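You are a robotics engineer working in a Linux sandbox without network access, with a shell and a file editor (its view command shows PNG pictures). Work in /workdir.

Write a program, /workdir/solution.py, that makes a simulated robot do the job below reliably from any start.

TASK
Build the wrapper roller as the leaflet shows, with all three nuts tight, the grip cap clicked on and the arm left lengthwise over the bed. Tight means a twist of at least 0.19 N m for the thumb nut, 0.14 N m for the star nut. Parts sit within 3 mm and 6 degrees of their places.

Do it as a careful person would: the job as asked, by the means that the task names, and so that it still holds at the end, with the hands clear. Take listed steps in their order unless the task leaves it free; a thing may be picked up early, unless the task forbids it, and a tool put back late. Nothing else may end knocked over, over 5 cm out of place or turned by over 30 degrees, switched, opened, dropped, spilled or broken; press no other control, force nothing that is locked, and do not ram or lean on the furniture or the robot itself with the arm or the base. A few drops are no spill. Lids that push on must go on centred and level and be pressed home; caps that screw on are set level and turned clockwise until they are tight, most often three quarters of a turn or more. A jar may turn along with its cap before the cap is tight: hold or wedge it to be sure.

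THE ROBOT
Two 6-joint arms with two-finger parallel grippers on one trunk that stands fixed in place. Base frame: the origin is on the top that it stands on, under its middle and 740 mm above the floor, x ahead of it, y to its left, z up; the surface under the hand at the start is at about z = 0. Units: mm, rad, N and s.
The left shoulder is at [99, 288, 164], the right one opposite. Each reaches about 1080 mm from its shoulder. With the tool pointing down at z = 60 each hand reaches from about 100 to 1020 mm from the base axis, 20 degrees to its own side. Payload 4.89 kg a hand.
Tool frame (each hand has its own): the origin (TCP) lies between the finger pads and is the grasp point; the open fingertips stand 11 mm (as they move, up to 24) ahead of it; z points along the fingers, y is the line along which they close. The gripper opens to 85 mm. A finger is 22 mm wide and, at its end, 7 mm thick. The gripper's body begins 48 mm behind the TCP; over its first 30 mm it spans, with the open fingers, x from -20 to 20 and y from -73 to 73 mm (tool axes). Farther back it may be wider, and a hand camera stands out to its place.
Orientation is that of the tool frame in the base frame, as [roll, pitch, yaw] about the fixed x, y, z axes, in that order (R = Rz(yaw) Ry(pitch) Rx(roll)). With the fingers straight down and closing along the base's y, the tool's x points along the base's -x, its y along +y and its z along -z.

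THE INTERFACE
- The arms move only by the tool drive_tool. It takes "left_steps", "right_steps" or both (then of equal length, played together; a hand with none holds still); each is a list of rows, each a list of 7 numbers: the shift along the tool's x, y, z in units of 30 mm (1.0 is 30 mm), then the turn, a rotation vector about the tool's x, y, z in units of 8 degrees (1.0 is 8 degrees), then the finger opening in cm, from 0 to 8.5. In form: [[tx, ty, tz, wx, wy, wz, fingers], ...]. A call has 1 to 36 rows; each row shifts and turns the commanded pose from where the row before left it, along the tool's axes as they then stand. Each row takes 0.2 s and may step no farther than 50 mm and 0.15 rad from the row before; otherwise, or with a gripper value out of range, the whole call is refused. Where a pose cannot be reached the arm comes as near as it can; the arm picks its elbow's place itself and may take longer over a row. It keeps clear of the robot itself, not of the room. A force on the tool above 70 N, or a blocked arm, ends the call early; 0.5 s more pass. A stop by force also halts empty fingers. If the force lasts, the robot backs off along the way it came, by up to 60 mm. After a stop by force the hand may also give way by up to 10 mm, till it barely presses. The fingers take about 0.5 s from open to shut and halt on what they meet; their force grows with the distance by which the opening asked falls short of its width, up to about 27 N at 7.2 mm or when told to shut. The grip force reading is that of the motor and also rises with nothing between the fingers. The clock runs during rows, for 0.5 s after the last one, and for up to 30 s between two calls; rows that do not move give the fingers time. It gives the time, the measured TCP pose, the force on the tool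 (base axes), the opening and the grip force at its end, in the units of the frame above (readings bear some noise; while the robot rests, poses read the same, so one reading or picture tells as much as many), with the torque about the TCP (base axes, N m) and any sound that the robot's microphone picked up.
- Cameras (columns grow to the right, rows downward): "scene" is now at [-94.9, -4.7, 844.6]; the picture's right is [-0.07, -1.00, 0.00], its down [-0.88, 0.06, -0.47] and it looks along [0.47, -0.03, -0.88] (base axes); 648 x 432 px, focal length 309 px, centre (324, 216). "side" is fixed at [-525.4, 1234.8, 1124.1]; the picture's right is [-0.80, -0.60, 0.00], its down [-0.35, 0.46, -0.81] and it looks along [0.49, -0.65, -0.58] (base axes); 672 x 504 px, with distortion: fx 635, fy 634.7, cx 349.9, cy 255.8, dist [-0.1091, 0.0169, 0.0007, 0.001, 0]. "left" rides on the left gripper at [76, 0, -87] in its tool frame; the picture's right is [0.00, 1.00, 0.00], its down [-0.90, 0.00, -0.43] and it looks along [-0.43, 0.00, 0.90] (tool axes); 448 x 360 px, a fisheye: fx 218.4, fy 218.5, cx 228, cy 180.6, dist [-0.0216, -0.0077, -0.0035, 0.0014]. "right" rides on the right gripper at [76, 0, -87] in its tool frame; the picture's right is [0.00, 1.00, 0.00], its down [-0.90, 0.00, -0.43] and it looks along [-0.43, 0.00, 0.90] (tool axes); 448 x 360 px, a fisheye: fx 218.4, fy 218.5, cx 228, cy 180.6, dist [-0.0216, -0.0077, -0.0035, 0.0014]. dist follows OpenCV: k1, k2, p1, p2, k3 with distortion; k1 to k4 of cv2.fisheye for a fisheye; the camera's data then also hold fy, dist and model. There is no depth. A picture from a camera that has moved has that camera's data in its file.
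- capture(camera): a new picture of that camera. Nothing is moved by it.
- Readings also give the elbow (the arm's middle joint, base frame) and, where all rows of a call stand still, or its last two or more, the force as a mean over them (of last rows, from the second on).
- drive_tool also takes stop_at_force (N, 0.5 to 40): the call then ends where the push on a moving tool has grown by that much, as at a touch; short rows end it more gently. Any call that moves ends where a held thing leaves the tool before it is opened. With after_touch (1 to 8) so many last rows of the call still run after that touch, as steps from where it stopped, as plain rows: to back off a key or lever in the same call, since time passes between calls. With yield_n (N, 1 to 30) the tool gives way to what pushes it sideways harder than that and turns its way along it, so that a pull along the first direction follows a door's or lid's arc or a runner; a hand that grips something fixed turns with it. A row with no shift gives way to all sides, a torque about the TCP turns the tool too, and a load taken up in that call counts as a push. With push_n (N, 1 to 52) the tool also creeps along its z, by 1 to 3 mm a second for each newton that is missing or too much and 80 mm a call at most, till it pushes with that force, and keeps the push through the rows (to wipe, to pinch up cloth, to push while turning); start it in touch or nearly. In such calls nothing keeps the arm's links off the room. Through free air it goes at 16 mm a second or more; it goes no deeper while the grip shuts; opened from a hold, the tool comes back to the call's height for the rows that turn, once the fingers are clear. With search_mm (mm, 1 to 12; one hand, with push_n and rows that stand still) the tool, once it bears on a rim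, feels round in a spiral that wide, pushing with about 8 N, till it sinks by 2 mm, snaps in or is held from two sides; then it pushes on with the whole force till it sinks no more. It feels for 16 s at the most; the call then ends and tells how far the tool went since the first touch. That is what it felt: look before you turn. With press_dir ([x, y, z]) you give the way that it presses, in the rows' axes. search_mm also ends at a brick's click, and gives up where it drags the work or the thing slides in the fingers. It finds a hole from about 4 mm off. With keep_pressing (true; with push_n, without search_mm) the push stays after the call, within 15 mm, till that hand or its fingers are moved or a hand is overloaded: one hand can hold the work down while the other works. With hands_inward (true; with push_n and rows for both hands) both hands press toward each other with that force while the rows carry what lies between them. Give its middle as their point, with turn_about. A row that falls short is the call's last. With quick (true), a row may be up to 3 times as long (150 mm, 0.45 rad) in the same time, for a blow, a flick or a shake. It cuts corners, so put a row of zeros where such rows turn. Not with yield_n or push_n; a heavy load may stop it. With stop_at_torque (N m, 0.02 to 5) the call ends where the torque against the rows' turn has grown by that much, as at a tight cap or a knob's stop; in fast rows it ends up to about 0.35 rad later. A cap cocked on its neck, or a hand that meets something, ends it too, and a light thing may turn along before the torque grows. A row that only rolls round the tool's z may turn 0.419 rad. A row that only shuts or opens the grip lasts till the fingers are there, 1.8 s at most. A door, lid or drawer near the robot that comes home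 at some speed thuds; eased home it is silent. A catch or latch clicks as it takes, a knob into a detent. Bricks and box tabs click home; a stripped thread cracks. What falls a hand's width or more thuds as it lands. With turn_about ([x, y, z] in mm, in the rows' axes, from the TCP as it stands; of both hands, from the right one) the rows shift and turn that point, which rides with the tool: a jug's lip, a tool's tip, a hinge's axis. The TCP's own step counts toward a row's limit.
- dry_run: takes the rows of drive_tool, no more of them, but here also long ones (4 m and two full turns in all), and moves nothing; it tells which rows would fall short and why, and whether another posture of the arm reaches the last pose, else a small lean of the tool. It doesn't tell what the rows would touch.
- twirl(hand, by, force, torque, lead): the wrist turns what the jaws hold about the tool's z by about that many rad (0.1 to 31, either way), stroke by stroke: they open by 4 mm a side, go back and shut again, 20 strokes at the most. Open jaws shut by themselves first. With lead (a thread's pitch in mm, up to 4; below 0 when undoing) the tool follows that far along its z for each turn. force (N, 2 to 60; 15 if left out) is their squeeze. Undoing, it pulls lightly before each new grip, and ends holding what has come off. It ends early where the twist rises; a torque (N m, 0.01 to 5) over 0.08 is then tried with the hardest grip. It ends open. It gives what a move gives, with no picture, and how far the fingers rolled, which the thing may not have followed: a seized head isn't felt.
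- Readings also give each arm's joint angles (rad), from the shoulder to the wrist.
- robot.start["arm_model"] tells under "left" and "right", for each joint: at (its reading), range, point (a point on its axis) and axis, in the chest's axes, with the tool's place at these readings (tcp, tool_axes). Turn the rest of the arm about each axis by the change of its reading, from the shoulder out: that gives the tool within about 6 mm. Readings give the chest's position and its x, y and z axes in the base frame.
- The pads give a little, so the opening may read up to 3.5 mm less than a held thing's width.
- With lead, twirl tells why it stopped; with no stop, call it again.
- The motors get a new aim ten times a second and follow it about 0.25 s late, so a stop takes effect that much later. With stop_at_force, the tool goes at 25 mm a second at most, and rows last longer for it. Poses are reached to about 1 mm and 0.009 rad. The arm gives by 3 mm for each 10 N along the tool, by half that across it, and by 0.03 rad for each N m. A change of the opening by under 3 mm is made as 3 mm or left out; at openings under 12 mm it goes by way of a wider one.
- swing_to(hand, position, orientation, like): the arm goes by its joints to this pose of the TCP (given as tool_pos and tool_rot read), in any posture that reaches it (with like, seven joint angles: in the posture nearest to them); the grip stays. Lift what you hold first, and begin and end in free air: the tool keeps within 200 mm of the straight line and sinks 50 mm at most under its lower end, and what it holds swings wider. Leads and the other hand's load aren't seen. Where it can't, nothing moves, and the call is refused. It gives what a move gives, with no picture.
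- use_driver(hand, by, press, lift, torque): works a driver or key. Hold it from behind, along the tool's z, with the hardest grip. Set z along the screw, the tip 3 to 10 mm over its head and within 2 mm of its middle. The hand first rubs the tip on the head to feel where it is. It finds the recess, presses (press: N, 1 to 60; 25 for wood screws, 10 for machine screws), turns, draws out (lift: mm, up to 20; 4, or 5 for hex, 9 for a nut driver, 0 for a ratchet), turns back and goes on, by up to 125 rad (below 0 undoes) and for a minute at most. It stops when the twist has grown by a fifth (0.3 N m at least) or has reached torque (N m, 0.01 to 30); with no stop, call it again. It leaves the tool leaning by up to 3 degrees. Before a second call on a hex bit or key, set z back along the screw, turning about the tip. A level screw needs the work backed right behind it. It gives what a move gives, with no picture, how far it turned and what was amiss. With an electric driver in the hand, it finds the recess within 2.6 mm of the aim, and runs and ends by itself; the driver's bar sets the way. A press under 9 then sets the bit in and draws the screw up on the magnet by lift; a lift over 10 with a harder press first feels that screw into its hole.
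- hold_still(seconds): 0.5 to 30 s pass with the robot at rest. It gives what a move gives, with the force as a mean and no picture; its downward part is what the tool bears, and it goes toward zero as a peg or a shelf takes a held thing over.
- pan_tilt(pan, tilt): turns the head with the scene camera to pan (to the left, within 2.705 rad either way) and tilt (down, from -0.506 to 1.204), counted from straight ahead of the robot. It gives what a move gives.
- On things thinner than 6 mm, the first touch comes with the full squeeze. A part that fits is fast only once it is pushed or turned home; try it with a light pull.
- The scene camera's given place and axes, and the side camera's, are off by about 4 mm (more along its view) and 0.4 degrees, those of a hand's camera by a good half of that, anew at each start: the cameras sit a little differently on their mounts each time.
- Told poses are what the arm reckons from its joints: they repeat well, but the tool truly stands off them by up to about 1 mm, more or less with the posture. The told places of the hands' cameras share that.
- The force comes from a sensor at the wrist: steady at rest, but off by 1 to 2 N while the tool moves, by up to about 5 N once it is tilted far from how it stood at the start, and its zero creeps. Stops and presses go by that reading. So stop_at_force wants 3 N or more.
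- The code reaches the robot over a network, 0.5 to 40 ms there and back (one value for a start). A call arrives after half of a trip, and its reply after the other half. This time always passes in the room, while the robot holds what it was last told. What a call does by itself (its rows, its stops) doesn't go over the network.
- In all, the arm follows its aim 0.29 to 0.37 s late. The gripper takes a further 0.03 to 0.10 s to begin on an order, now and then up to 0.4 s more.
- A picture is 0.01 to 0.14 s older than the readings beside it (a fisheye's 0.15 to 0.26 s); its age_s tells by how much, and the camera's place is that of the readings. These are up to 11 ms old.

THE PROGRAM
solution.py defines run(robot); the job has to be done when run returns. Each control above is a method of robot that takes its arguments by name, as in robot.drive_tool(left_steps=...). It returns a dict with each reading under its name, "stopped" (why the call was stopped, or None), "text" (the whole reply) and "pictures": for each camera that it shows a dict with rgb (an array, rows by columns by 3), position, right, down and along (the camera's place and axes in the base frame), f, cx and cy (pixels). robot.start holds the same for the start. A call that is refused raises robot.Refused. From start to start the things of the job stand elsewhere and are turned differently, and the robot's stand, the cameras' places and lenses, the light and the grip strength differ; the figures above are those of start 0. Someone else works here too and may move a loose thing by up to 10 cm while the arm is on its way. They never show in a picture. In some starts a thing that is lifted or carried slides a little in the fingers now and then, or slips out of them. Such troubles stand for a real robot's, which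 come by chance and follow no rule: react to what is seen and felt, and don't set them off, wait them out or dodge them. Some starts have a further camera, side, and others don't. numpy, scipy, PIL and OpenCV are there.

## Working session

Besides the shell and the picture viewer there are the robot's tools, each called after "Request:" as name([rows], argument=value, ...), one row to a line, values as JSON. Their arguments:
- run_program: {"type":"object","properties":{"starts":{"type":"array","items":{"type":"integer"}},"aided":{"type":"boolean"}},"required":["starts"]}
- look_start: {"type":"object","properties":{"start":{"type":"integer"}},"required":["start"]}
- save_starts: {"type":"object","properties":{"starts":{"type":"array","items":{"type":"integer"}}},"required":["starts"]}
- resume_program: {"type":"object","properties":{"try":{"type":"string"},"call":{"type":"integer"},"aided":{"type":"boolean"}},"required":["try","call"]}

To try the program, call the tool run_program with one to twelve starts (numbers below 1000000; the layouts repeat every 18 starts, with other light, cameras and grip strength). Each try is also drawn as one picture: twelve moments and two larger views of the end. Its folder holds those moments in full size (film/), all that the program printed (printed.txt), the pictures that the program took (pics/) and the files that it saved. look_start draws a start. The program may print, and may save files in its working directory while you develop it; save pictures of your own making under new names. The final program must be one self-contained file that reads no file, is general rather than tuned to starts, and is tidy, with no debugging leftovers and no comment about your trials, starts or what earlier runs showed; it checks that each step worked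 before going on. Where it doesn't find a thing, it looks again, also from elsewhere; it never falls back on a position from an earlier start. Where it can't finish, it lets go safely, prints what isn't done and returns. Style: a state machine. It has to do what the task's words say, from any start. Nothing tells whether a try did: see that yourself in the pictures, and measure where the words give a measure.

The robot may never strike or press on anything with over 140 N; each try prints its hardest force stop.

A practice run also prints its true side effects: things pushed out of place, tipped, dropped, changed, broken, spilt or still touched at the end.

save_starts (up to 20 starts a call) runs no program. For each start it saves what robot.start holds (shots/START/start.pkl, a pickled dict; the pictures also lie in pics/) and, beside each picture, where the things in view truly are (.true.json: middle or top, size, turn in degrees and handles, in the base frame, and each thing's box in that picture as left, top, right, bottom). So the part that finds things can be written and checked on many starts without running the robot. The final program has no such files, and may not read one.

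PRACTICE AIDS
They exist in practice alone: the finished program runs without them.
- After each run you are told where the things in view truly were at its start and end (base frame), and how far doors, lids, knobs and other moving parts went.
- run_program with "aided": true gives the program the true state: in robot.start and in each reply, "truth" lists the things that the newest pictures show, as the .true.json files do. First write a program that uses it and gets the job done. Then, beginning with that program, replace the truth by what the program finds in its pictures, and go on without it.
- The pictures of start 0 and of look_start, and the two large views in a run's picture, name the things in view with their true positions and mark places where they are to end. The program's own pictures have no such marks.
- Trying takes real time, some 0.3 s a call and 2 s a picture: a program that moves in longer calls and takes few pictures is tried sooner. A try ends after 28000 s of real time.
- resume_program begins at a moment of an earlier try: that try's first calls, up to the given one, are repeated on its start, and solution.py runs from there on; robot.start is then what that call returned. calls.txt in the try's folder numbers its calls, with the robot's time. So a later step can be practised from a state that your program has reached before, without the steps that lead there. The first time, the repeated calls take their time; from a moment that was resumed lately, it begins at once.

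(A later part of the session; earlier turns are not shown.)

```bash
cd /workdir && cat src/e_plan.py
```

```text
# ---------------------------------------------------------------------------------------------
# The leaflet's steps, and how each part is held
# ---------------------------------------------------------------------------------------------

@dataclass(eq=False)
class Step:
    name: str
    kind: Kind
    on_arm: bool                   # whether `seat` is in the swing arm's frame or in the bed's
    seat: np.ndarray
    entry: float                   # the height over its seat at which the part meets what guides it
    leeway: float = 5.5            # a touch at most this high over the seat is taken for the seat
    torque: float = 0.0            # N m, at which a nut counts as tight
    pitch: float = 0.0
    push: float = 0.0              # N at the most, for a push fit
    releases: tuple = ((0, 0),)    # tilts about the part's x, each with the gap it leaves over the seat
    aside: bool = False            # whether the part is only put down, to be taken anew


def leaflet_steps():
    def on_bed(name, kind, z, **more):
        return Step(name, KINDS[kind], False, shift(z=z), PIVOT_TOP - z, **more)

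    def on_arm(name, kind, x, y, z, top, **more):
        return Step(name, KINDS[kind], True, shift(x, y, z), top - z, **more)

    forks = list(zip(("inner", "outer"), FORKS))
    return [on_bed("lower pivot collar", "collar", BED_TOP),
            on_bed("swing arm", "swing arm", BED_TOP + 8),
            on_bed("upper pivot collar", "collar", BED_TOP + 8 + HUB_TOP),
            on_bed("star nut", "star nut", PIVOT_SHOULDER + 0.3, torque=0.14, pitch=1.25),
            *[on_arm(f"{end} bearing block", "bearing block", x, 0, POCKET_FLOOR, FORK_TOP, leeway=1.8)
              for end, x in forks],
            on_arm("wiper", "wiper", MIDDLE, BAR_Y, BAR_TOP, WIPER_PIN_TOP),
            on_arm("drum", "drum", MIDDLE, 0, POCKET_FLOOR + 9.1, FORK_TOP + 4.5,
                   releases=((52, 8.5), (35, 18), (20, 24.5), (0, 35))),
            *[on_arm(f"{end} cover", "cover", x, 0, FORK_TOP, STUD_TOP) for end, x in forks],
            *[on_arm(f"{end} thumb nut", "thumb nut", x, PIN_Y, FORK_TOP + 10, STUD_TOP, torque=0.19, pitch=1.0)
              for end, x in forks],
            on_arm("handle collar", "collar", POST, 0, HANDLE_FOOT, POST_TOP),
            on_arm("grip", "grip", POST, 0, HANDLE_FOOT + 8, POST_TOP),
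            on_arm("grip cap", "cap", POST, 0, POST_SHOULDER + 1, POST_TOP, push=52)]


@dataclass
class Hold:
    """The pads close along the part's y, turned by `across`, and may lean about that line."""
    width: float
    floor: float                   # how far down the part the pads reach
    leans: tuple = (0, 15, -15, 25, -25, 35, -35)
    spot: tuple = (0, 0)
    across: float = 0.0

    def corner(self, lean):
        """Where the pads' lowest corner lies: toward the side of the lean, and above the part's origin."""
        return PAD * max(0.0, 1 - abs(lean) / (40 * DEG)), self.floor

    def tool(self, lean):
        """The tool's pose in the part's frame."""
        side, (aside, height) = math.copysign(1, lean), self.corner(lean)
        return (place(*self.spot, height, self.across) @ shift(side * aside) @ turn(y=lean) @ DOWN
                @ shift(side * PAD, 0, -fingertip(self.width)))


class PocketHold(Hold):
    """For a bearing block: a corner of the pads dips between the posts of the fork."""

    def corner(self, lean):
        return 11.7 * math.cos(2 * lean), self.floor - 11.7 * abs(math.sin(2 * lean))


HOLDS = {"collar": Hold(32, 1.8),
         "swing arm": Hold(13.6, 2.5, (0,), (167, BAR_Y)),
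         "star nut": Hold(31.5, 5),
         "bearing block": PocketHold(14, 27.8, (32, 40, -32), across=90 * DEG),
         "wiper": Hold(14, 8),
         "drum": Hold(38.6, -6, (0,)),
         "cover": Hold(64, 1.8),
         "thumb nut": Hold(26.5, 5),
         "grip": Hold(32, 48),
         "cap": Hold(24, 3.5)}
STROKE, PLAY = 120 * DEG, 0.6      # of the wrist on a nut; of a part on its stud
SPARE = 15.0                       # how much wider than a part the fingers stand on their way down
LOOK_BACK, HOVER = 60.0, 32.0      # how far the hand stays back to look at a part, and at its seat


def lying(pose):
    """The one of a part's axes that points up the most."""
    axis = abs(pose[2, :3]).argmax()
    return tuple(int(np.sign(pose[2, axis])) * (number == axis) for number in range(3))


def next_up(kind, up):
    """What points up after a quarter turn that brings a tumbled part nearer to upright."""
    return UP if up != OVER and np.ptp(kind.hull, axis=0) @ abs(np.cross(up, UP)) < 70 else SIDE


def turning_grasp(kind, up, lean, side):
    """The width between the pads and the tool's pose in the frame of a tumbled part. The tool
    leans from `up` toward what will be up next, so it is clear of the table both times."""
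    up, new = np.array(up), np.array(next_up(kind, up))
    across, middle = side * np.cross(up, new), kind.middle()
    low_now, low_then = (max((kind.hull @ way).min() + 1.8, middle @ way - 14) for way in (up, new))
    tip = (low_now + PAD * math.sin(lean)) * up + (low_then + PAD * math.cos(lean)) * new + middle * abs(across)
    width, along = np.ptp(kind.hull @ across), -math.cos(lean) * up - math.sin(lean) * new
    tool = shift(*tip - fingertip(width) * along)
    tool[:3, :3] = np.c_[np.cross(across, along), across, along]
    return width, tool


def grasps(part, step):
    """The ways to take a part for a step: a cost, the width between the pads, and the tool's pose."""
    kind, up = part.kind, lying(part.pose)
    if lying(step.seat) != up:
        leans = (60, 45, 30) if up == OVER else (30, 45, 60)
        return [(4 * number, *turning_grasp(kind, up, lean * DEG, side))
                for number, lean in enumerate(leans) for side in (1, -1)]
    rest = kind.rest(up)
    holds = [(np.eye(4), HOLDS[kind.name])] * (up == UP)
    if step.aside and not kind.stand and (up != UP or kind.fold == 2):
        size, middle = np.ptp(apply(rest, kind.hull), axis=0), apply(rest, kind.middle())
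        holds += [(inverse(rest), Hold(width, max(1.8, middle[2] - 8), spot=middle[:2], across=across * DEG))
                  for width, across in ((size[1], 0), (size[0], 90)) if width < 40]
    return [(abs(lean - 2), hold.width, frame @ hold.tool(lean * DEG)) for frame, hold in holds
            for lean in ((0,) if step.torque or step.push else hold.leans + (50, -50) * step.aside)]


def alike_poses(part):
    """The poses at which a part would look and lie as it does."""
    kind, up = part.kind, lying(part.pose)
    flips = [np.eye(4)] + [kind.spun(math.pi, 0, 0)] * (kind.flips and up != UP)
    poses = [part.pose @ flip @ like for flip in flips for like in kind.likenesses()]
    return [pose for pose in poses if pose[2, :3] @ up > part.pose[2, :3] @ up - 0.02]


# ---------------------------------------------------------------------------------------------
# What is known of the bench
# ---------------------------------------------------------------------------------------------

TABLE = Shape(Box((-2e3, 2e3), (-2e3, 2e3), (-100, 0)))
MAST = Shape(Cylinder(50, (0, 90)), Box((-100, 60), (-45, 45), (80, 120)), Cylinder(25, (0, 900)))


class Bench:
    def __init__(self, hands):
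        self.feet = Shape(*[Cylinder(66, (0, 120), hand.shoulder[:2]) for hand in hands])
        self.bed = self.arm = self.leaflet = None      # poses; `arm` once it is on the pivot
        self.loose = []                                # parts on the table
        self.fitted = []                               # steps that are done
        self.stands = {}                               # the shapes of those that parts were taken from
        self.idle = Shape()                            # the arm that waits

    def all_loose(self, kind):
        return [part for part in self.loose if part.kind is kind]

    def middle(self):
        return apply(self.bed, (BED_LENGTH / 2 - PIVOT_INSET, 0, 0))

    def base(self, step):
        return self.arm if step.on_arm else self.bed

    def seat(self, step):
        return self.arm if step.kind is ARM and step in self.fitted else self.base(step) @ step.seat

    def fitted_parts(self, skip=None):
        return sum((step.kind.shape.at(self.seat(step)) for step in self.fitted if step.kind is not skip), Shape())

    def fixtures(self):
        if self.bed is None:
            return MAST
        fixed = MAST + LEAFLET.at(self.leaflet) + (PLATE + PIVOT).at(self.bed)
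        return sum(self.stands.values(), fixed + self.fitted_parts())

    def masked(self, views):
        """The same views, in which known things hide what lies behind them."""
        return [view.behind(self.fixtures() + self.feet) for view in views]

    def surroundings(self):
        if self.bed is None:
            return Shape()
        aside = apply(inverse(self.leaflet), self.middle())[1]
        return (BEHIND_LEAFLET + NEIGHBOURS.at(shift(y=aside))).at(self.leaflet)

    def things(self, without=None):
        return sum((part.shape() for part in self.loose if part is not without), self.fixtures() + self.surroundings())

    def room(self, without=None, idle=None):
        """All that the working arm has to keep clear of."""
        return TABLE + self.things(without) + (self.idle if idle is None else idle)

    def free_spots(self, part, up):
        """A few poses for a part, with one of its axes up, on spots of the table that are easy to
        reach and that leave room for a leaning hand."""
        spots = level_grid(np.arange(150, 600, 15), self.middle()[1] + np.arange(-495, 500, 15), 0).reshape(-1, 3)
        things, rest = self.things(part), part.kind.rest(up)
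        free = things.distance(spots + (0, 0, 15)) - np.ptp(part.kind.hull, axis=0)[:2].max() / 2
        overhead = np.min([things.distance(spots + (0, 0, z)) - 0.7 * z for z in (100, 200)], axis=0)
        merit = (3 * np.minimum(free, 30) + np.minimum(free, 75) + np.minimum(overhead, 70)
                 - 0.7 * np.maximum(abs(self.feet.distance(spots) - 350), 70))
        spot = part.middle()
        for _ in range(3):
            merit = merit - 200 * (np.linalg.norm(spots - spot, axis=1) < 80)
            spot = spots[(merit - 0.05 * np.linalg.norm(spots - part.middle(), axis=1)).argmax()]
            yield shift(*(spot - apply(rest, part.kind.middle()))[:2]) @ rest

    def unknown(self, part):
        """Whether something sighted rests on the table or on the bed, where no known thing is."""
        middle, foot = part.middle(), apply(part.pose, part.kind.hull)[:, 2].min()
        outside = PLATE.at(self.bed).distance(np.array([[*middle[:2], BED_TOP / 2]]))[0]
        borne = outside < 15 if foot > BED_TOP - 1 and not part.kind.stand else outside > -4
        taken = self.fixtures() + self.feet + self.surroundings()
        return (borne and taken.distance(middle[None])[0] > 2
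                and not any(part.near(other) for other in self.loose))

    def aside(self, part, pose):
        """A step that only puts a part down."""
        return Step(part.kind.name, part.kind, False, inverse(self.bed) @ pose, 0.0, aside=True)

    def move_bed(self, bed):
        if self.arm is not None:
            self.arm = bed @ inverse(self.bed) @ self.arm
        self.bed = bed

    def find_swing(self, views):
        """Finds the bed and the swing arm on it anew. Returns the angle between them."""
        views = [view.behind(self.fitted_parts(skip=ARM)) for view in views]
        plate = fine_fit([view.behind(ARM.shape.at(self.arm)) for view in views], PLATE, self.bed, [3, 3, 0.1, 0, 0, 0.02])
        pose, _ = rough_fit(views, ARM.shape, raised(plate.pose, self.arm[2, 3]), 3, np.arange(-30, 31) * 0.6 * DEG)
        arm = fine_fit(views, ARM.shape, pose, [2, 2, 0.002, 0, 0, 0.02])
        if min(plate.quality, arm.quality) < 0.3:
            raise Setback("the swing arm was not seen on the bed")
        self.bed, self.arm = plate.pose, arm.pose
        return yaw_of(inverse(self.bed) @ self.arm)

    def locate(self, view, step):
        """Corrects the pose of what a step's part goes on. Returns whether the picture shows it."""
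        view = view.behind(self.fitted_parts(skip=ARM if step.on_arm else None))
        region = (self.seat(step)[:3, 3], 100.0)
        if step.on_arm:
            shape, span, swings = ARM.shape, 4, np.arange(-9, 10) * 0.8 * DEG
        else:
            shape, span, swings = PLATE + PIVOT, 10, np.arange(-2, 3) * DEG
        pose, _ = rough_fit([view], shape, self.base(step), span, swings, region, self.base(step)[:3, 3])
        frame = pose @ step.seat
        fit = fine_fit([view], shape, pose, [3, 3, 0.002, 0, 0, 0.02], frame, (frame[:3, 3], 100.0))
        if fit.quality > 0.35:
            self.arm, self.bed = (fit.pose, self.bed) if step.on_arm else (self.arm, fit.pose)
        return fit.quality > 0.35


# ---------------------------------------------------------------------------------------------
# Choosing a hand and a grasp
# ---------------------------------------------------------------------------------------------

def ranked(hand, options, opening, room):
    """Of the options at whose tool poses the arm is clear of the room, the roomiest, and the
    roomiest that is turned well away from it. An option is a pose to give back and a list of tool poses."""
    count = len(options[0][1])
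    gaps = hand.gaps([pose for _, poses in options for pose in poses], opening, room)
    costs = []
    for number, (_, poses) in enumerate(options):
        mine = np.concatenate(gaps[number * count:(number + 1) * count])
        if mine.min() > 0 and max(map(hand.cramp, poses)) < 0.7:
            roll = max(abs(hand.posture(pose)[4]) for pose in poses)
            costs.append((np.exp(-mine / 15).mean() + 0.01 * roll ** 2, number))
    best = [options[number][0] for _, number in sorted(costs)]
    return best[:1] + [pose for pose in best if np.linalg.norm(rotation_of(inverse(best[0]) @ pose)) > 1][:1]


def pick_options(hand, part, grasp, opening, room):
    """Those of a part's alike poses at which a hand can take it with this grasp."""
    options = [(pose, [backed(pose @ grasp, back) for back in (2.5, LOOK_BACK / 2, LOOK_BACK)])
               for pose in alike_poses(part)]
    return ranked(hand, options, opening, room)


def place_options(hand, step, seat, release, grasp, opening, room):
    """The goals at which a hand with this grasp can bring a step's part to its seat."""
    tilt, gap = release
    if step.aside:
        goals = [step.kind.spun(*yaw * DEG * seat[2, :3]) for yaw in range(0, 360, 20)]
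    else:
        goals = [shift(z=gap) @ turn(x=tilt * DEG) @ like for like in step.kind.likenesses()]
    options = []
    for goal in goals:
        tool = seat @ goal @ grasp
        poses = [raised(tool, 0.5), raised(tool, max(0.5, (step.entry - gap) / 2)), hover_pose(tool, step.entry - gap)]
        if step.torque:
            poses += [raised(tool, 0.5) @ turn(z=share * STROKE) for share in np.arange(1, 7) / 6]
        options.append((goal, poses))
    return ranked(hand, options, opening, room)


def hover_pose(tool, entry):
    return backed(raised(tool, max(entry, 0.0)), HOVER)


def next_tap(taps):
    """The likeliest place of a hole, given where a part was aimed when it met the rim, and how far
    it was pushed aside each time: a chamfer pushes it toward the hole."""
    spots = level_grid(*[np.arange(-4, 4.01, 0.1)] * 2, 0)[..., :2]
    odds = (1 + (spots ** 2).sum(2)) ** -2
    for aim, pushed in taps:
        odds *= 1 - 0.9 * np.exp(-(np.linalg.norm(spots - aim, axis=2) / PLAY) ** 4)
        if np.hypot(*pushed) > 0.45:
            odds *= 1 + 8 * np.exp(-(np.linalg.norm(spots - aim - 1.5 * pushed, axis=2) / PLAY) ** 2)
    return spots[np.unravel_index(cv2.GaussianBlur(odds, (0, 0), 3).argmax(), odds.shape)]


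def load_points(kind, grasp):
    return apply(inverse(grasp), kind.hull[::len(kind.hull) // 150 + 1])
```

```bash
cd /workdir && cat src/d_motion.py; cat dev/hooks.py
```

```text
# ---------------------------------------------------------------------------------------------
# The arms
# ---------------------------------------------------------------------------------------------

DOWN = np.diag([-1.0, 1.0, -1.0, 1.0])      # fingers down, closing along y, camera toward -x
UPPER_ARM, FOREARM, WRIST_LINK, WRIST_OFFSET, TOOL_LENGTH = 425.0, 392.0, 100.0, 134.0, 242.0
WRIST_RANGE, PAD = 172 * DEG, 11.0
STIFFNESS = 3.2                             # N for each mm that the arm gives along the tool
SENSOR_LEVER = 0.11                         # m from the force sensor to the TCP
MOST_ROWS, ROW_SHIFT, ROW_TURN, ROW_ROLL = 36, 42.0, 0.135, 0.4


def rod(start, end, radius, margin=0.0):
    """Balls (x, y, z, radius) that fill a rod."""
    count = int(np.linalg.norm(np.subtract(end, start)) / radius) + 2
    return np.c_[np.linspace(start, end, count), np.full(count, radius + margin)]


def moved_balls(pose, balls):
    return np.c_[apply(pose, balls[:, :3]), balls[:, 3]]


@functools.lru_cache(maxsize=None)
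def gripper_balls(opening):
    """The gripper with its camera in the tool frame, with the gap that each piece should keep."""
    tip, gap, swing = fingertip(opening), opening / 2, 0.8 * (1 - opening / FULL_OPENING) - 0.13
    knuckle = np.array([0, 30.6 + 31.8 * math.cos(swing), 31.8 * math.sin(swing) - 83.5])
    rods = [rod((0, -22, -69), (0, 22, -69), 21, 2), rod((0, 0, -108), (0, 0, -150), 39, 5),
            rod((45, 0, -102), (78, 0, -96), 27, 5)]
    for x, y in itertools.product((-1, 1), repeat=2):
        mirror, elbow = np.array([x, y, 1]), np.array([7, gap + 25, tip - 51])
        pieces = [rod((7, gap + 3.8, tip - 4), (7, gap + 3.8, tip - 36), 3.8),
                  [(PAD, gap, tip, 0), (PAD, gap + 7.5, tip, 0)],
                  rod((6, gap + 7, tip - 32), elbow, 6.5, 1.5), rod(elbow, knuckle + [7, 0, 0], 6.5, 2),
                  rod((14, 13, -77), (14, gap + 8, tip - 44.5), 6, 1.5)]
        rods.append(np.vstack(pieces) * np.r_[mirror, 1])
    return np.vstack(rods)


def line(start, goal):
    """The straight way between two poses, as a function from 0..1 to poses."""
    way, about = goal[:3, 3] - start[:3, 3], rotation_of(inverse(start) @ goal)
    return lambda t: shift(*t * way) @ start @ turn(*t * about)


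def backed(pose, height):
    """The tool drawn back along its own axis until it has risen by `height`, unless it leans very far."""
    return pose @ shift(z=height / min(pose[2, 2], -0.7))


def righted(pose):
    """The tool turned about the TCP to point straight down."""
    return place(*pose[:3, 3], math.atan2(-pose[1, 0] - pose[0, 1], pose[1, 1] - pose[0, 0])) @ DOWN


def rows_needed(leg):
    poses = [leg(t) for t in np.linspace(0, 1, 9)]
    steps = [inverse(a) @ b for a, b in zip(poses, poses[1:])]
    return 8 * max(max(np.linalg.norm(step[:3, 3]) / ROW_SHIFT, np.linalg.norm(rotation_of(step)) / ROW_TURN)
                   for step in steps)


def eased(leg, speed=1.0):
    """Poses along a leg, one for each row, that start and end gently."""
    needed = rows_needed(leg)
    for count in itertools.count(1):
        ramp = np.minimum(np.arange(count), np.arange(count)[::-1])
        sizes = np.minimum(speed, 0.18 + 0.3 * ramp)
        if sizes.sum() >= needed:
            return [leg(t) for t in np.cumsum(sizes) / sizes.sum()]


def rows_between(poses, opening):
    steps = [inverse(a) @ b for a, b in zip(poses, poses[1:])]
    return [np.r_[step[:3, 3] / 30, rotation_of(step) / (8 * DEG), opening / 10].tolist() for step in steps]


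class Hand:
    """One arm with its gripper and camera."""

    def __init__(self, robot, side):
        self.robot, self.side = robot, side
        self.outward = 1 if side == "left" else -1
        self.shoulder = np.add(robot.start["chest position"], robot.start["arm_model"][side]["point"][0])
        self.mount = np.eye(4)                 # how the camera sits off its told place
        self.opening = FULL_OPENING            # as asked; `width` is as read
        self.heard = False                     # whether something has snapped home
        self.read(robot.start)

    def read(self, reply):
        self.pose = shift(*reply[f"{self.side}_tool_pos"])
        self.pose[:3, :3] = Rotation.from_euler("xyz", reply[f"{self.side}_tool_rot"]).as_matrix()
        self.heard |= any(word in str(reply.get("heard")) for word in ("snap", "click"))
        self.width = reply[f"{self.side}_gripper_width"]
        force = np.array(reply[f"{self.side}_ft_force"])
        self.force = np.array(reply.get(f"{self.side}_mean force", force))
        self.torque = reply[f"{self.side}_torque"] + np.cross(SENSOR_LEVER * self.pose[:3, 2], force - self.force)
        return reply

    # Where the arm can be

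    def posture(self, pose):
        """The arm's heading, the wrist's reach along it, and the wrist's three turns."""
        x, y, _ = apply(pose, (0, 0, -TOOL_LENGTH)) - self.shoulder
        reach = math.sqrt(max(x * x + y * y - WRIST_OFFSET ** 2, 0.0))
        heading = wrap(math.atan2(y, x) + self.outward * math.atan2(WRIST_OFFSET, reach))
        wrist = turn(z=-heading) @ pose @ DOWN
        return (heading, reach, math.atan2(wrist[0, 2], wrist[2, 2]), -math.asin(np.clip(wrist[1, 2], -1, 1)),
                math.atan2(wrist[1, 0], wrist[1, 1]))

    def fold(self, pose):
        """The wrist and the joint at the forearm's end, from the shoulder and along the arm's heading."""
        _, reach, pitch, _, _ = self.posture(pose)
        wrist = np.array([reach, -self.outward * WRIST_OFFSET, pose[2, 3] - TOOL_LENGTH * pose[2, 2] - self.shoulder[2]])
        return wrist, wrist - WRIST_LINK * np.array([math.cos(pitch), 0, -math.sin(pitch)])

    def cramp(self, pose):
        """How near the arm is to the ends of its travel: 0 at ease, 1 at the most."""
        span = math.hypot(*self.fold(pose)[1][::2])
        return max(0.0, (210 - span) / 85, (abs(self.posture(pose)[4]) - WRIST_RANGE) / (30 * DEG) + 1)

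    def links(self, pose):
        """Balls around the links next to the shoulder and next to the wrist; None if out of reach."""
        (heading, reach, _, _, roll), (wrist, joint) = self.posture(pose), self.fold(pose)
        span = math.hypot(joint[0], joint[2])
        if reach < 95 or not 125 < span < UPPER_ARM + FOREARM - 25 or abs(roll) > WRIST_RANGE or abs(heading) > 2.9:
            return None
        rise = math.atan2(joint[2], joint[0]) + math.acos(
            (UPPER_ARM ** 2 + span ** 2 - FOREARM ** 2) / (2 * UPPER_ARM * span))
        elbow, aside = UPPER_ARM * np.array([math.cos(rise), 0, math.sin(rise)]), wrist * [0, 1, 0]
        frame = place(*self.shoulder, heading)
        inner = [rod((0, 0, -150), (0, 0, 0), 62), rod((0, 0, 0), aside, 58), rod(aside, aside + elbow, 45)]
        outer = [rod(elbow, joint - aside, 45, 15), rod(joint - aside, joint, 48, 15), rod(joint, wrist, 48, 15),
                 rod(wrist, apply(inverse(frame) @ pose, (0, 0, -170)), 45, 10)]
        return moved_balls(frame, np.vstack(inner)), moved_balls(frame, np.vstack(outer))

    def body(self, pose):
        """The room that the whole arm takes up."""
        gripper = moved_balls(pose, rod((0, 0, -40), (0, 0, -130), 85))
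        return Shape(Balls(np.vstack([gripper, *(self.links(pose) or ())])))

    def rest(self, heading):
        """A pose high up and out of the other arm's way."""
        out = shift(380, -self.outward * WRIST_OFFSET, 350)
        return place(*self.shoulder[:2], yaw=self.outward * heading) @ out @ DOWN

    def gaps(self, poses, opening, room, load=None):
        """For each pose the gaps between the pieces of the arm, or of its load, and everything else."""
        tool = gripper_balls(round(opening))
        if load is not None:
            tool = np.vstack([tool, np.c_[load, np.zeros(len(load))]])
        balls, own = [], []
        for pose in poses:
            links = self.links(pose)
            if links is None:
                balls.append(np.zeros((1, 4)))
                own.append(np.array([-1e3]))
                continue
            inner, outer = links
            ends = moved_balls(pose, tool)
            balls.append(np.vstack([ends, outer]))
            to_inner = Balls(inner).distance(ends[:, :3]) - ends[:, 3]
            own.append(np.r_[to_inner, np.full(len(outer), np.inf)])
        joined = np.vstack(balls)
        gaps = np.minimum(room.distance(joined[:, :3]) - joined[:, 3], np.concatenate(own))
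        return np.split(gaps, np.cumsum([len(some) for some in balls])[:-1])

    def arc(self, start, goal, bend):
        """The way round the shoulder between two poses, drawn in by `bend`; a load stays level."""
        a, b = np.array(self.posture(start)), np.array(self.posture(goal))
        spin = b[0] + b[4] - a[0] - a[4]
        rest = rotation_of(inverse(turn(z=spin) @ start) @ goal)
        chord = (a[1] + b[1]) / 2 * (1 - math.cos((b[0] - a[0]) / 2))

        def at(t):
            heading, reach = (a + t * (b - a))[:2]
            reach = max(reach - 4 * t * (1 - t) * (0 if bend is None else chord + bend), min(a[1], b[1], 220))
            pose = turn(z=t * spin) @ start @ turn(*t * rest)
            wrist = apply(place(*self.shoulder, heading), (reach, -self.outward * WRIST_OFFSET, 0))
            pose[:2, 3] = wrist[:2] + TOOL_LENGTH * pose[:2, 2]
            pose[2, 3] += t * (goal[2, 3] - start[2, 3])
            return pose
        return at

    def routes(self, start, goal, opening, room, load=None):
        """Clear ways between two poses, the lowest first: up from the one, over, and down to the other."""
        tool = gripper_balls(round(opening))[:, :3] if load is None else load

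        def least_gap(leg, first=0):
            ts = np.linspace(0, 1, int(2 * rows_needed(leg)) + 3)[first:]
            return min(gaps.min() for gaps in self.gaps([leg(t) for t in ts], opening, room, load))

        def way_up(pose, height):
            rise = max(0.0, height - apply(pose, tool)[:, 2].min())
            choices = [raised(pose, rise), backed(pose, rise)] + [raised(righted(pose), rise)] * (load is None)
            tops = [min(gaps.min(), 14.0) for gaps in self.gaps(choices, opening, room, load)]
            for number in np.argsort(np.negative(tops), kind="stable"):
                if number < 2 or least_gap(line(pose, choices[number]), 1) > -3:
                    return choices[number], tops[number]

        for height in (40,) * (load is not None) + (60,) * bool(apart(start, goal) < 30) + (90, 140, 200, 290):
            ends, gaps = zip(way_up(start, height), way_up(goal, height))
            wanted = min(gaps) - 2
            for bend in (0, None, 90) * bool(wanted > (11 if height == 40 else -12)):
                leg = self.arc(*ends, bend)
                if least_gap(leg) > wanted:
                    yield [line(start, ends[0]), leg, line(ends[1], goal)]

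    def can_follow(self, legs):
        """Asks the robot whether the arm can go along these legs from where it stands."""
        counts = np.array([rows_needed(leg) for leg in legs]) + 0.01
        counts = np.ceil(counts * min(0.5, (MOST_ROWS - len(legs)) / counts.sum())).astype(int)
        poses = [leg(t) for leg, count in zip(legs, counts) for t in np.linspace(0, 1, count + 1)[1:]]
        try:
            reply = self.robot.dry_run(**{f"{self.side}_steps": rows_between([self.pose] + poses, self.opening)})
        except self.robot.Refused:
            return False
        return "every row is in reach" in reply["text"]

    # Moves

    def drive(self, poses, settle=2, **options):
        """Takes the tool through poses, a row for each. Returns the last reply."""
        poses = [self.pose] + poses
        rows = rows_between(poses + poses[-1:] * settle, self.opening)
        for first in range(0, len(rows), MOST_ROWS):
            reply = self.read(self.robot.drive_tool(**{f"{self.side}_steps": rows[first:first + MOST_ROWS]}, **options))
            if "left the tool" in str(reply["stopped"]):
                raise Setback(f"something has slipped out of the {self.side} hand")
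            if reply["stopped"]:
                break
        return reply

    def follow(self, legs, speed=1.0):
        """Goes along legs. If the arm meets something, it goes back a little of the way it came."""
        poses = [self.pose] + [pose for leg in legs if rows_needed(leg) > 0.02 for pose in eased(leg, speed)]
        stopped = poses[1:] and self.drive(poses[1:])["stopped"]
        misses = [np.linalg.norm((pose - self.pose)[:3, 3]) + 100 * abs(pose - self.pose)[:3, :3].max() for pose in poses]
        if stopped:
            reached = int(np.argmin(misses))
            self.drive(eased(line(self.pose, poses[max(0, reached - 2)]), 0.5))
        if stopped or misses[-1] > 12:
            raise Setback(f"the {self.side} arm did not get there")

    def move(self, goal, speed=1.0):
        self.follow([line(self.pose, goal)], speed)

    def try_travel(self, goal, room, load=None, tries=2):
        """Goes to a pose if the arm can get there, gently if it carries something. Returns whether it did."""
        routes = self.routes(self.pose, goal, max(self.opening, self.width), room, load)
        for legs in itertools.islice(routes, tries):
            if self.can_follow(legs):
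                self.follow(legs, 1.0 if load is None else 0.6)
                return True
        return False

    def travel(self, goal, room, load=None):
        if not self.try_travel(goal, room, load, 15):
            raise Setback(f"the {self.side} arm has no clear way")

    def draw_back(self, heights, room):
        """Draws the tool back along its axis by the first of these heights for which there is room, if any."""
        poses = [backed(self.pose, height) for height in heights]
        now, *then = [gaps.min() for gaps in self.gaps([self.pose] + poses, self.opening, room)]
        for pose, gap in zip(poses, then):
            if gap > min(now - 3, 0) and self.can_follow([line(self.pose, pose)]):
                return self.move(pose, 0.5)

    def feel(self, way, force, step=2.0, lead_in=()):
        """Shifts the tool in short steps. Returns whether it stopped at a touch. It does not turn
        the tool, because the wrist follows small turns poorly and the tool would stray."""
        start = lead_in[-1] if lead_in else np.zeros(3)
        ways = np.linspace(start, way, max(1, round(np.linalg.norm(way - start) / step)) + 1)[1:]
        poses = [shift(*part) @ self.pose for part in (*lead_in, *ways)]
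        return bool(self.drive(poses, 3, stop_at_force=force)["stopped"])

    def lower(self, way, force, rise=0.0):
        """Rises if told to, makes the level part of a shift, and feels its way straight down."""
        over = np.r_[way[:2], rise]
        return self.feel(way, force, lead_in=[over * (0, 0, 1)] * bool(rise) + [over] * 2)

    def screw(self, angle, pitch, torque, step):
        """Turns the tool clockwise down a thread. Returns the angle turned, and whether the twist stopped it."""
        start, roll = self.pose, self.posture(self.pose)[4]
        turns = np.linspace(0, angle, math.ceil(angle / step) + 1)[1:]
        reply = self.drive([start @ shift(z=pitch * a / (2 * math.pi)) @ turn(z=a) for a in turns], 3,
                           stop_at_torque=torque)
        return roll - self.posture(self.pose)[4], bool(reply["stopped"])

    def regrip(self, opening, back, point):
        """Opens, rolls back by an angle, brings the TCP to a point and shuts again."""
        count = math.ceil(abs(back) / ROW_ROLL)
        rows = [[0] * 6 + [opening / 10]] + [[0] * 5 + [-back / count / (8 * DEG), opening / 10] for _ in range(count)]
        self.opening = opening
        self.read(self.robot.drive_tool(**{f"{self.side}_steps": rows + rows[:1] * 2}))
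        there = shift(*point - self.pose[:3, 3]) @ self.pose
        rows = rows_between([self.pose, there, there], opening) + [[0] * 7] * 4
        self.opening = 0.0
        self.read(self.robot.drive_tool(**{f"{self.side}_steps": rows}))

    def set_fingers(self, opening):
        self.opening = min(opening, FULL_OPENING)
        self.drive([], settle=3)

    def look(self):
        return View(self.robot.capture(camera=self.side)["pictures"][self.side], self.pose, self.width, self.mount)


# ======================= development hooks =======================
import base64, pickle, sys, time, traceback, zlib
np.set_printoptions(suppress=True, precision=2, linewidth=200)
class Dv: t0=time.time(); n=0; t=0; log=open('trace.txt','w'); state=''; job=None; fits=[]; nfit=0; step=0
_print=print
def T(*a): _print(f'{Dv.n:3d} {Dv.t:5.0f}',*a,file=Dv.log,flush=True)
def print(*a): T('     >',*a)
def six(p): return np.r_[p[:3,3],rotation_of(p)/DEG]
def short(s):
    if not s: return ''
    for a,b in (('the force on the tool changed by as much as was asked','TOUCH'),("; the commanded pose now lies on the row's line, as far along as the tool got",''),('the force on the tool passed its limit at','LIMIT'),(' (the readings are from after the stop)',''),('; the commanded pose is now the measured one',' [cmd=meas]'),(' (left hand)',''),(' (right hand)',''),('stopped in ','')): s=s.replace(a,b)
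    return s
class Spy:
    def __init__(s,r): s.r=r; s.start=r.start; s.Refused=r.Refused
    def __getattr__(s,name):
        def f(**k):
            Dv.n+=1
            try: rep=getattr(s.r,name)(**k)
            except s.r.Refused as e:
                T('  REFUSED',name,str(e)[:200]); raise
            Dv.t=rep.get('time_s',Dv.t); Dv.truth=rep.get('truth') or getattr(Dv,'truth',None)
            if name=='dry_run':
                if 'every row' not in rep['text']: T('  dry',rep['text'][:160].replace('\n',' | '))
            elif name!='capture':
                side=k.get('hand') or ('left' if 'left_steps' in k else 'right' if 'right_steps' in k else Dv.job.hand.side)
                opt={a.replace('stop_at_',''):b for a,b in k.items() if not a.endswith('_steps') and a not in('press_dir','hand')}
                extra={a:b for a,b in rep.items() if not a.startswith(('left','right','chest','head','stopped in','stops so')) and a not in('text','pictures','time_s','stopped','truth')}
                if opt or rep['stopped'] or extra or Dv.state in('PICK','FASTEN','VERIFY','INSERT','PRESS','STRAIGHTEN','SET_DOWN','RECOVER'):
                    T('  ',side[0],name[:5],len(k.get(side+'_steps',[])),opt or '',rep[side+'_tool_pos'],'F',rep.get(side+'_mean force',rep[side+'_ft_force']),'M',rep[side+'_torque'],'w',rep[side+'_gripper_width'],short(rep['stopped']),extra or '')
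            return rep
        return f
_ff=fine_fit
def overlay(view,shape,pose,region,size=200):
    pts=outline(view,shape,pose,region,density=0.8)[0]
    if len(pts)<3: pts=shape.at(pose).points()
    px=view.project(pts); c=(px.min(0)+px.max(0))/2; h=min(max(np.ptp(px,axis=0).max()/2*1.25,40),220); k=size/h
    M=np.array([[k,0,size-k*c[0]],[0,k,size-k*c[1]]])
    im=cv2.warpAffine(view.picture['rgb'][:,:,::-1],M,(2*size,2*size),flags=cv2.INTER_CUBIC)
    for p in px@M[:,:2].T+M[:,2]: cv2.circle(im,(int(p[0]*8),int(p[1]*8)),4,(0,255,0),-1,cv2.LINE_AA,3)
    return im
def fine_fit(views,shape,guess,doubt,frame=None,region=None,mount=None,**k):
    out=_ff(views,shape,guess,doubt,frame,region,mount,**k)
    who=sys._getframe(1).f_code.co_name
    if who=='refit': who=sys._getframe(2).f_code.co_name
    if (who not in('sightings','find_mount','find_bed','<listcomp>','pinpoint') or mount is not None) and views and not (who=='check_hold' and doubt[0]<1):
        fit=out[0] if mount is not None else out; fr=guess if frame is None else frame
        Dv.nfit+=1
        T('   fit',Dv.nfit,who,f'q={fit.quality:.2f} w={fit.weakest:.2f} seen={fit.seen:.2f} d=',six(inverse(fr)@fit.pose@inverse(guess)@fr),'at',fit.pose[:3,3],f'{yaw_of(fit.pose)/DEG:.1f}', *(['mount',six(out[1])] if mount is not None else []))
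        im=overlay(views[0],shape,fit.pose,region); cv2.putText(im,f'{Dv.nfit} {who} {fit.quality:.2f}',(4,16),0,0.55,(0,255,255),1)
        cv2.imwrite(f'fit{Dv.nfit:03d}.jpg',im,[cv2.IMWRITE_JPEG_QUALITY,88])
    return out
_pp=pinpoint
def pinpoint(views,parts):
    p=_pp(views,parts); T('   pinpoint',len(views),len(parts),None if p is None else (p.kind.name,p.middle(),p.pose[2,:3]))
    if p is not None:
        Dv.nfit+=1; T('   fit',Dv.nfit,'pin'); cv2.imwrite(f'fit{Dv.nfit:03d}.jpg',np.hstack([overlay(v,p.kind.shape,p.pose,None) for v in views]))
    return p
_ch=Assembly.check_hold
def check_hold(job,view,**k):
    before=job.held; _ch(job,view,**k); d=(job.hand.pose@job.held-job.hand.pose@before)[:3,3]
    if np.linalg.norm(d)>1.2: T('   SLID',d)
Assembly.check_hold=check_hold
def snap(job,state):
    b=job.bench; steps=job.all_steps
    P=lambda p:(p.kind.name,p.pose,p.score)
    d=dict(state=state,n=Dv.n,bed=b.bed,arm=b.arm,leaflet=b.leaflet,loose=[P(p) for p in b.loose],fitted=[steps.index(s) for s in b.fitted],todo=[steps.index(s) for s in job.todo if s in steps],
        hands=[(h.mount,h.opening) for h in job.hands],busy=None if job.hand is None else job.hands.index(job.hand),held=job.held,
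        part=None if job.part is None else (b.loose.index(job.part) if job.part in b.loose else P(job.part)),
        plan=dict(grasp=job.grasp,goal=job.goal),job={k:getattr(job,k) for k in('lost_at','calibrated','setbacks','width','gap')},aside=[(s.kind.name,s.seat) for s in job.todo if s.aside],
        stands={k:v.groups[0][0] for k,v in b.stands.items()})
    with open('snaps.pkl','ab') as f: pickle.dump(d,f)
def restore(job,d):
    b=job.bench; steps=job.all_steps; P=lambda t:Part(KINDS[t[0]],t[1],t[2])
    b.bed,b.arm,b.leaflet=d['bed'],d['arm'],d['leaflet']; b.loose=[P(t) for t in d['loose']]
    b.stands={k:Shape(KINDS[k].stand).at(v) for k,v in d.get('stands',{}).items()}
    if d['part'] is not None and not isinstance(d['part'],int): job.width=HOLDS[d['part'][0]].width
    b.fitted=[steps[i] for i in d['fitted']]; job.todo=[steps[i] for i in d['todo']]
    for h,(m,o) in zip(job.hands,d['hands']): h.mount,h.opening=m,o
    job.hand=job.hands[d['busy'] or 0]; job.held=d['held']
    job.part=None if d['part'] is None else b.loose[d['part']] if isinstance(d['part'],int) else P(d['part'])
    if d['plan']: job.grasp,job.goal=d['plan']['grasp'],d['plan']['goal']
    vars(job).update(d.get('job',dict(calibrated=True))); job.surveyed=b.bed is not None
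    job.todo=[Step(k,KINDS[k],False,s,0.0,aside=True) for k,s in d.get('aside',[])]+job.todo
    if job.hand: b.idle=job.other(job.hand).body(job.other(job.hand).pose)
    Dv.n=d['n']; return State[d['state']]
def spied(name):
    inner=getattr(Assembly,name.lower())
    def f(job):
        Dv.state=name; snap(job,name); t0=time.process_time()
        if name=='FIND' and job.todo and not job.step.aside:
            if STOP_AT is not None and job.all_steps.index(job.step)>=STOP_AT: return State.STOP
            T('=====',job.all_steps.index(job.step),job.step.name)
        elif name!='PLAN': T(name,f'wall {time.time()-Dv.t0:.0f} cpu {time.process_time():.0f}')
        try: nxt=inner(job)
        except Exception as e: T('  !!',type(e).__name__,e); raise
        if name=='PLAN' and nxt is State.PICK:
            p=job; h=p.hand
            T('PLAN',h.side,'part',job.part.pose[:3,3],'grasp',six(p.grasp@DOWN),'pick',np.array(h.posture(job.part.pose@p.grasp))*[57.3,1,57.3,57.3,57.3],'goal',six(p.goal),f'cpu {time.process_time()-t0:.1f}')
        if name in('CALIBRATE','SEARCH'): T('loose',[(p.kind.name[:5],*p.middle()[:2].round().astype(int).tolist(),round(p.score,2)) for p in job.bench.loose])
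        return nxt
    setattr(Assembly,name.lower(),f)
SNAP=None; STOP_AT=None
def experiment(job,state): job.run(state)
#EXTRA
def run(robot):
    for s in State:
        if s is not State.STOP: spied(s.name)
    job=Dv.job=Assembly(Spy(robot)); job.all_steps=list(job.todo)
    state=restore(job,pickle.loads(zlib.decompress(base64.b64decode(SNAP)))) if SNAP else State.SURVEY
    try: experiment(job,state)
    except Exception: traceback.print_exc(limit=-4,file=sys.stdout)
    _print('calls',Dv.n,'time',Dv.t,'todo',len(job.todo))
```

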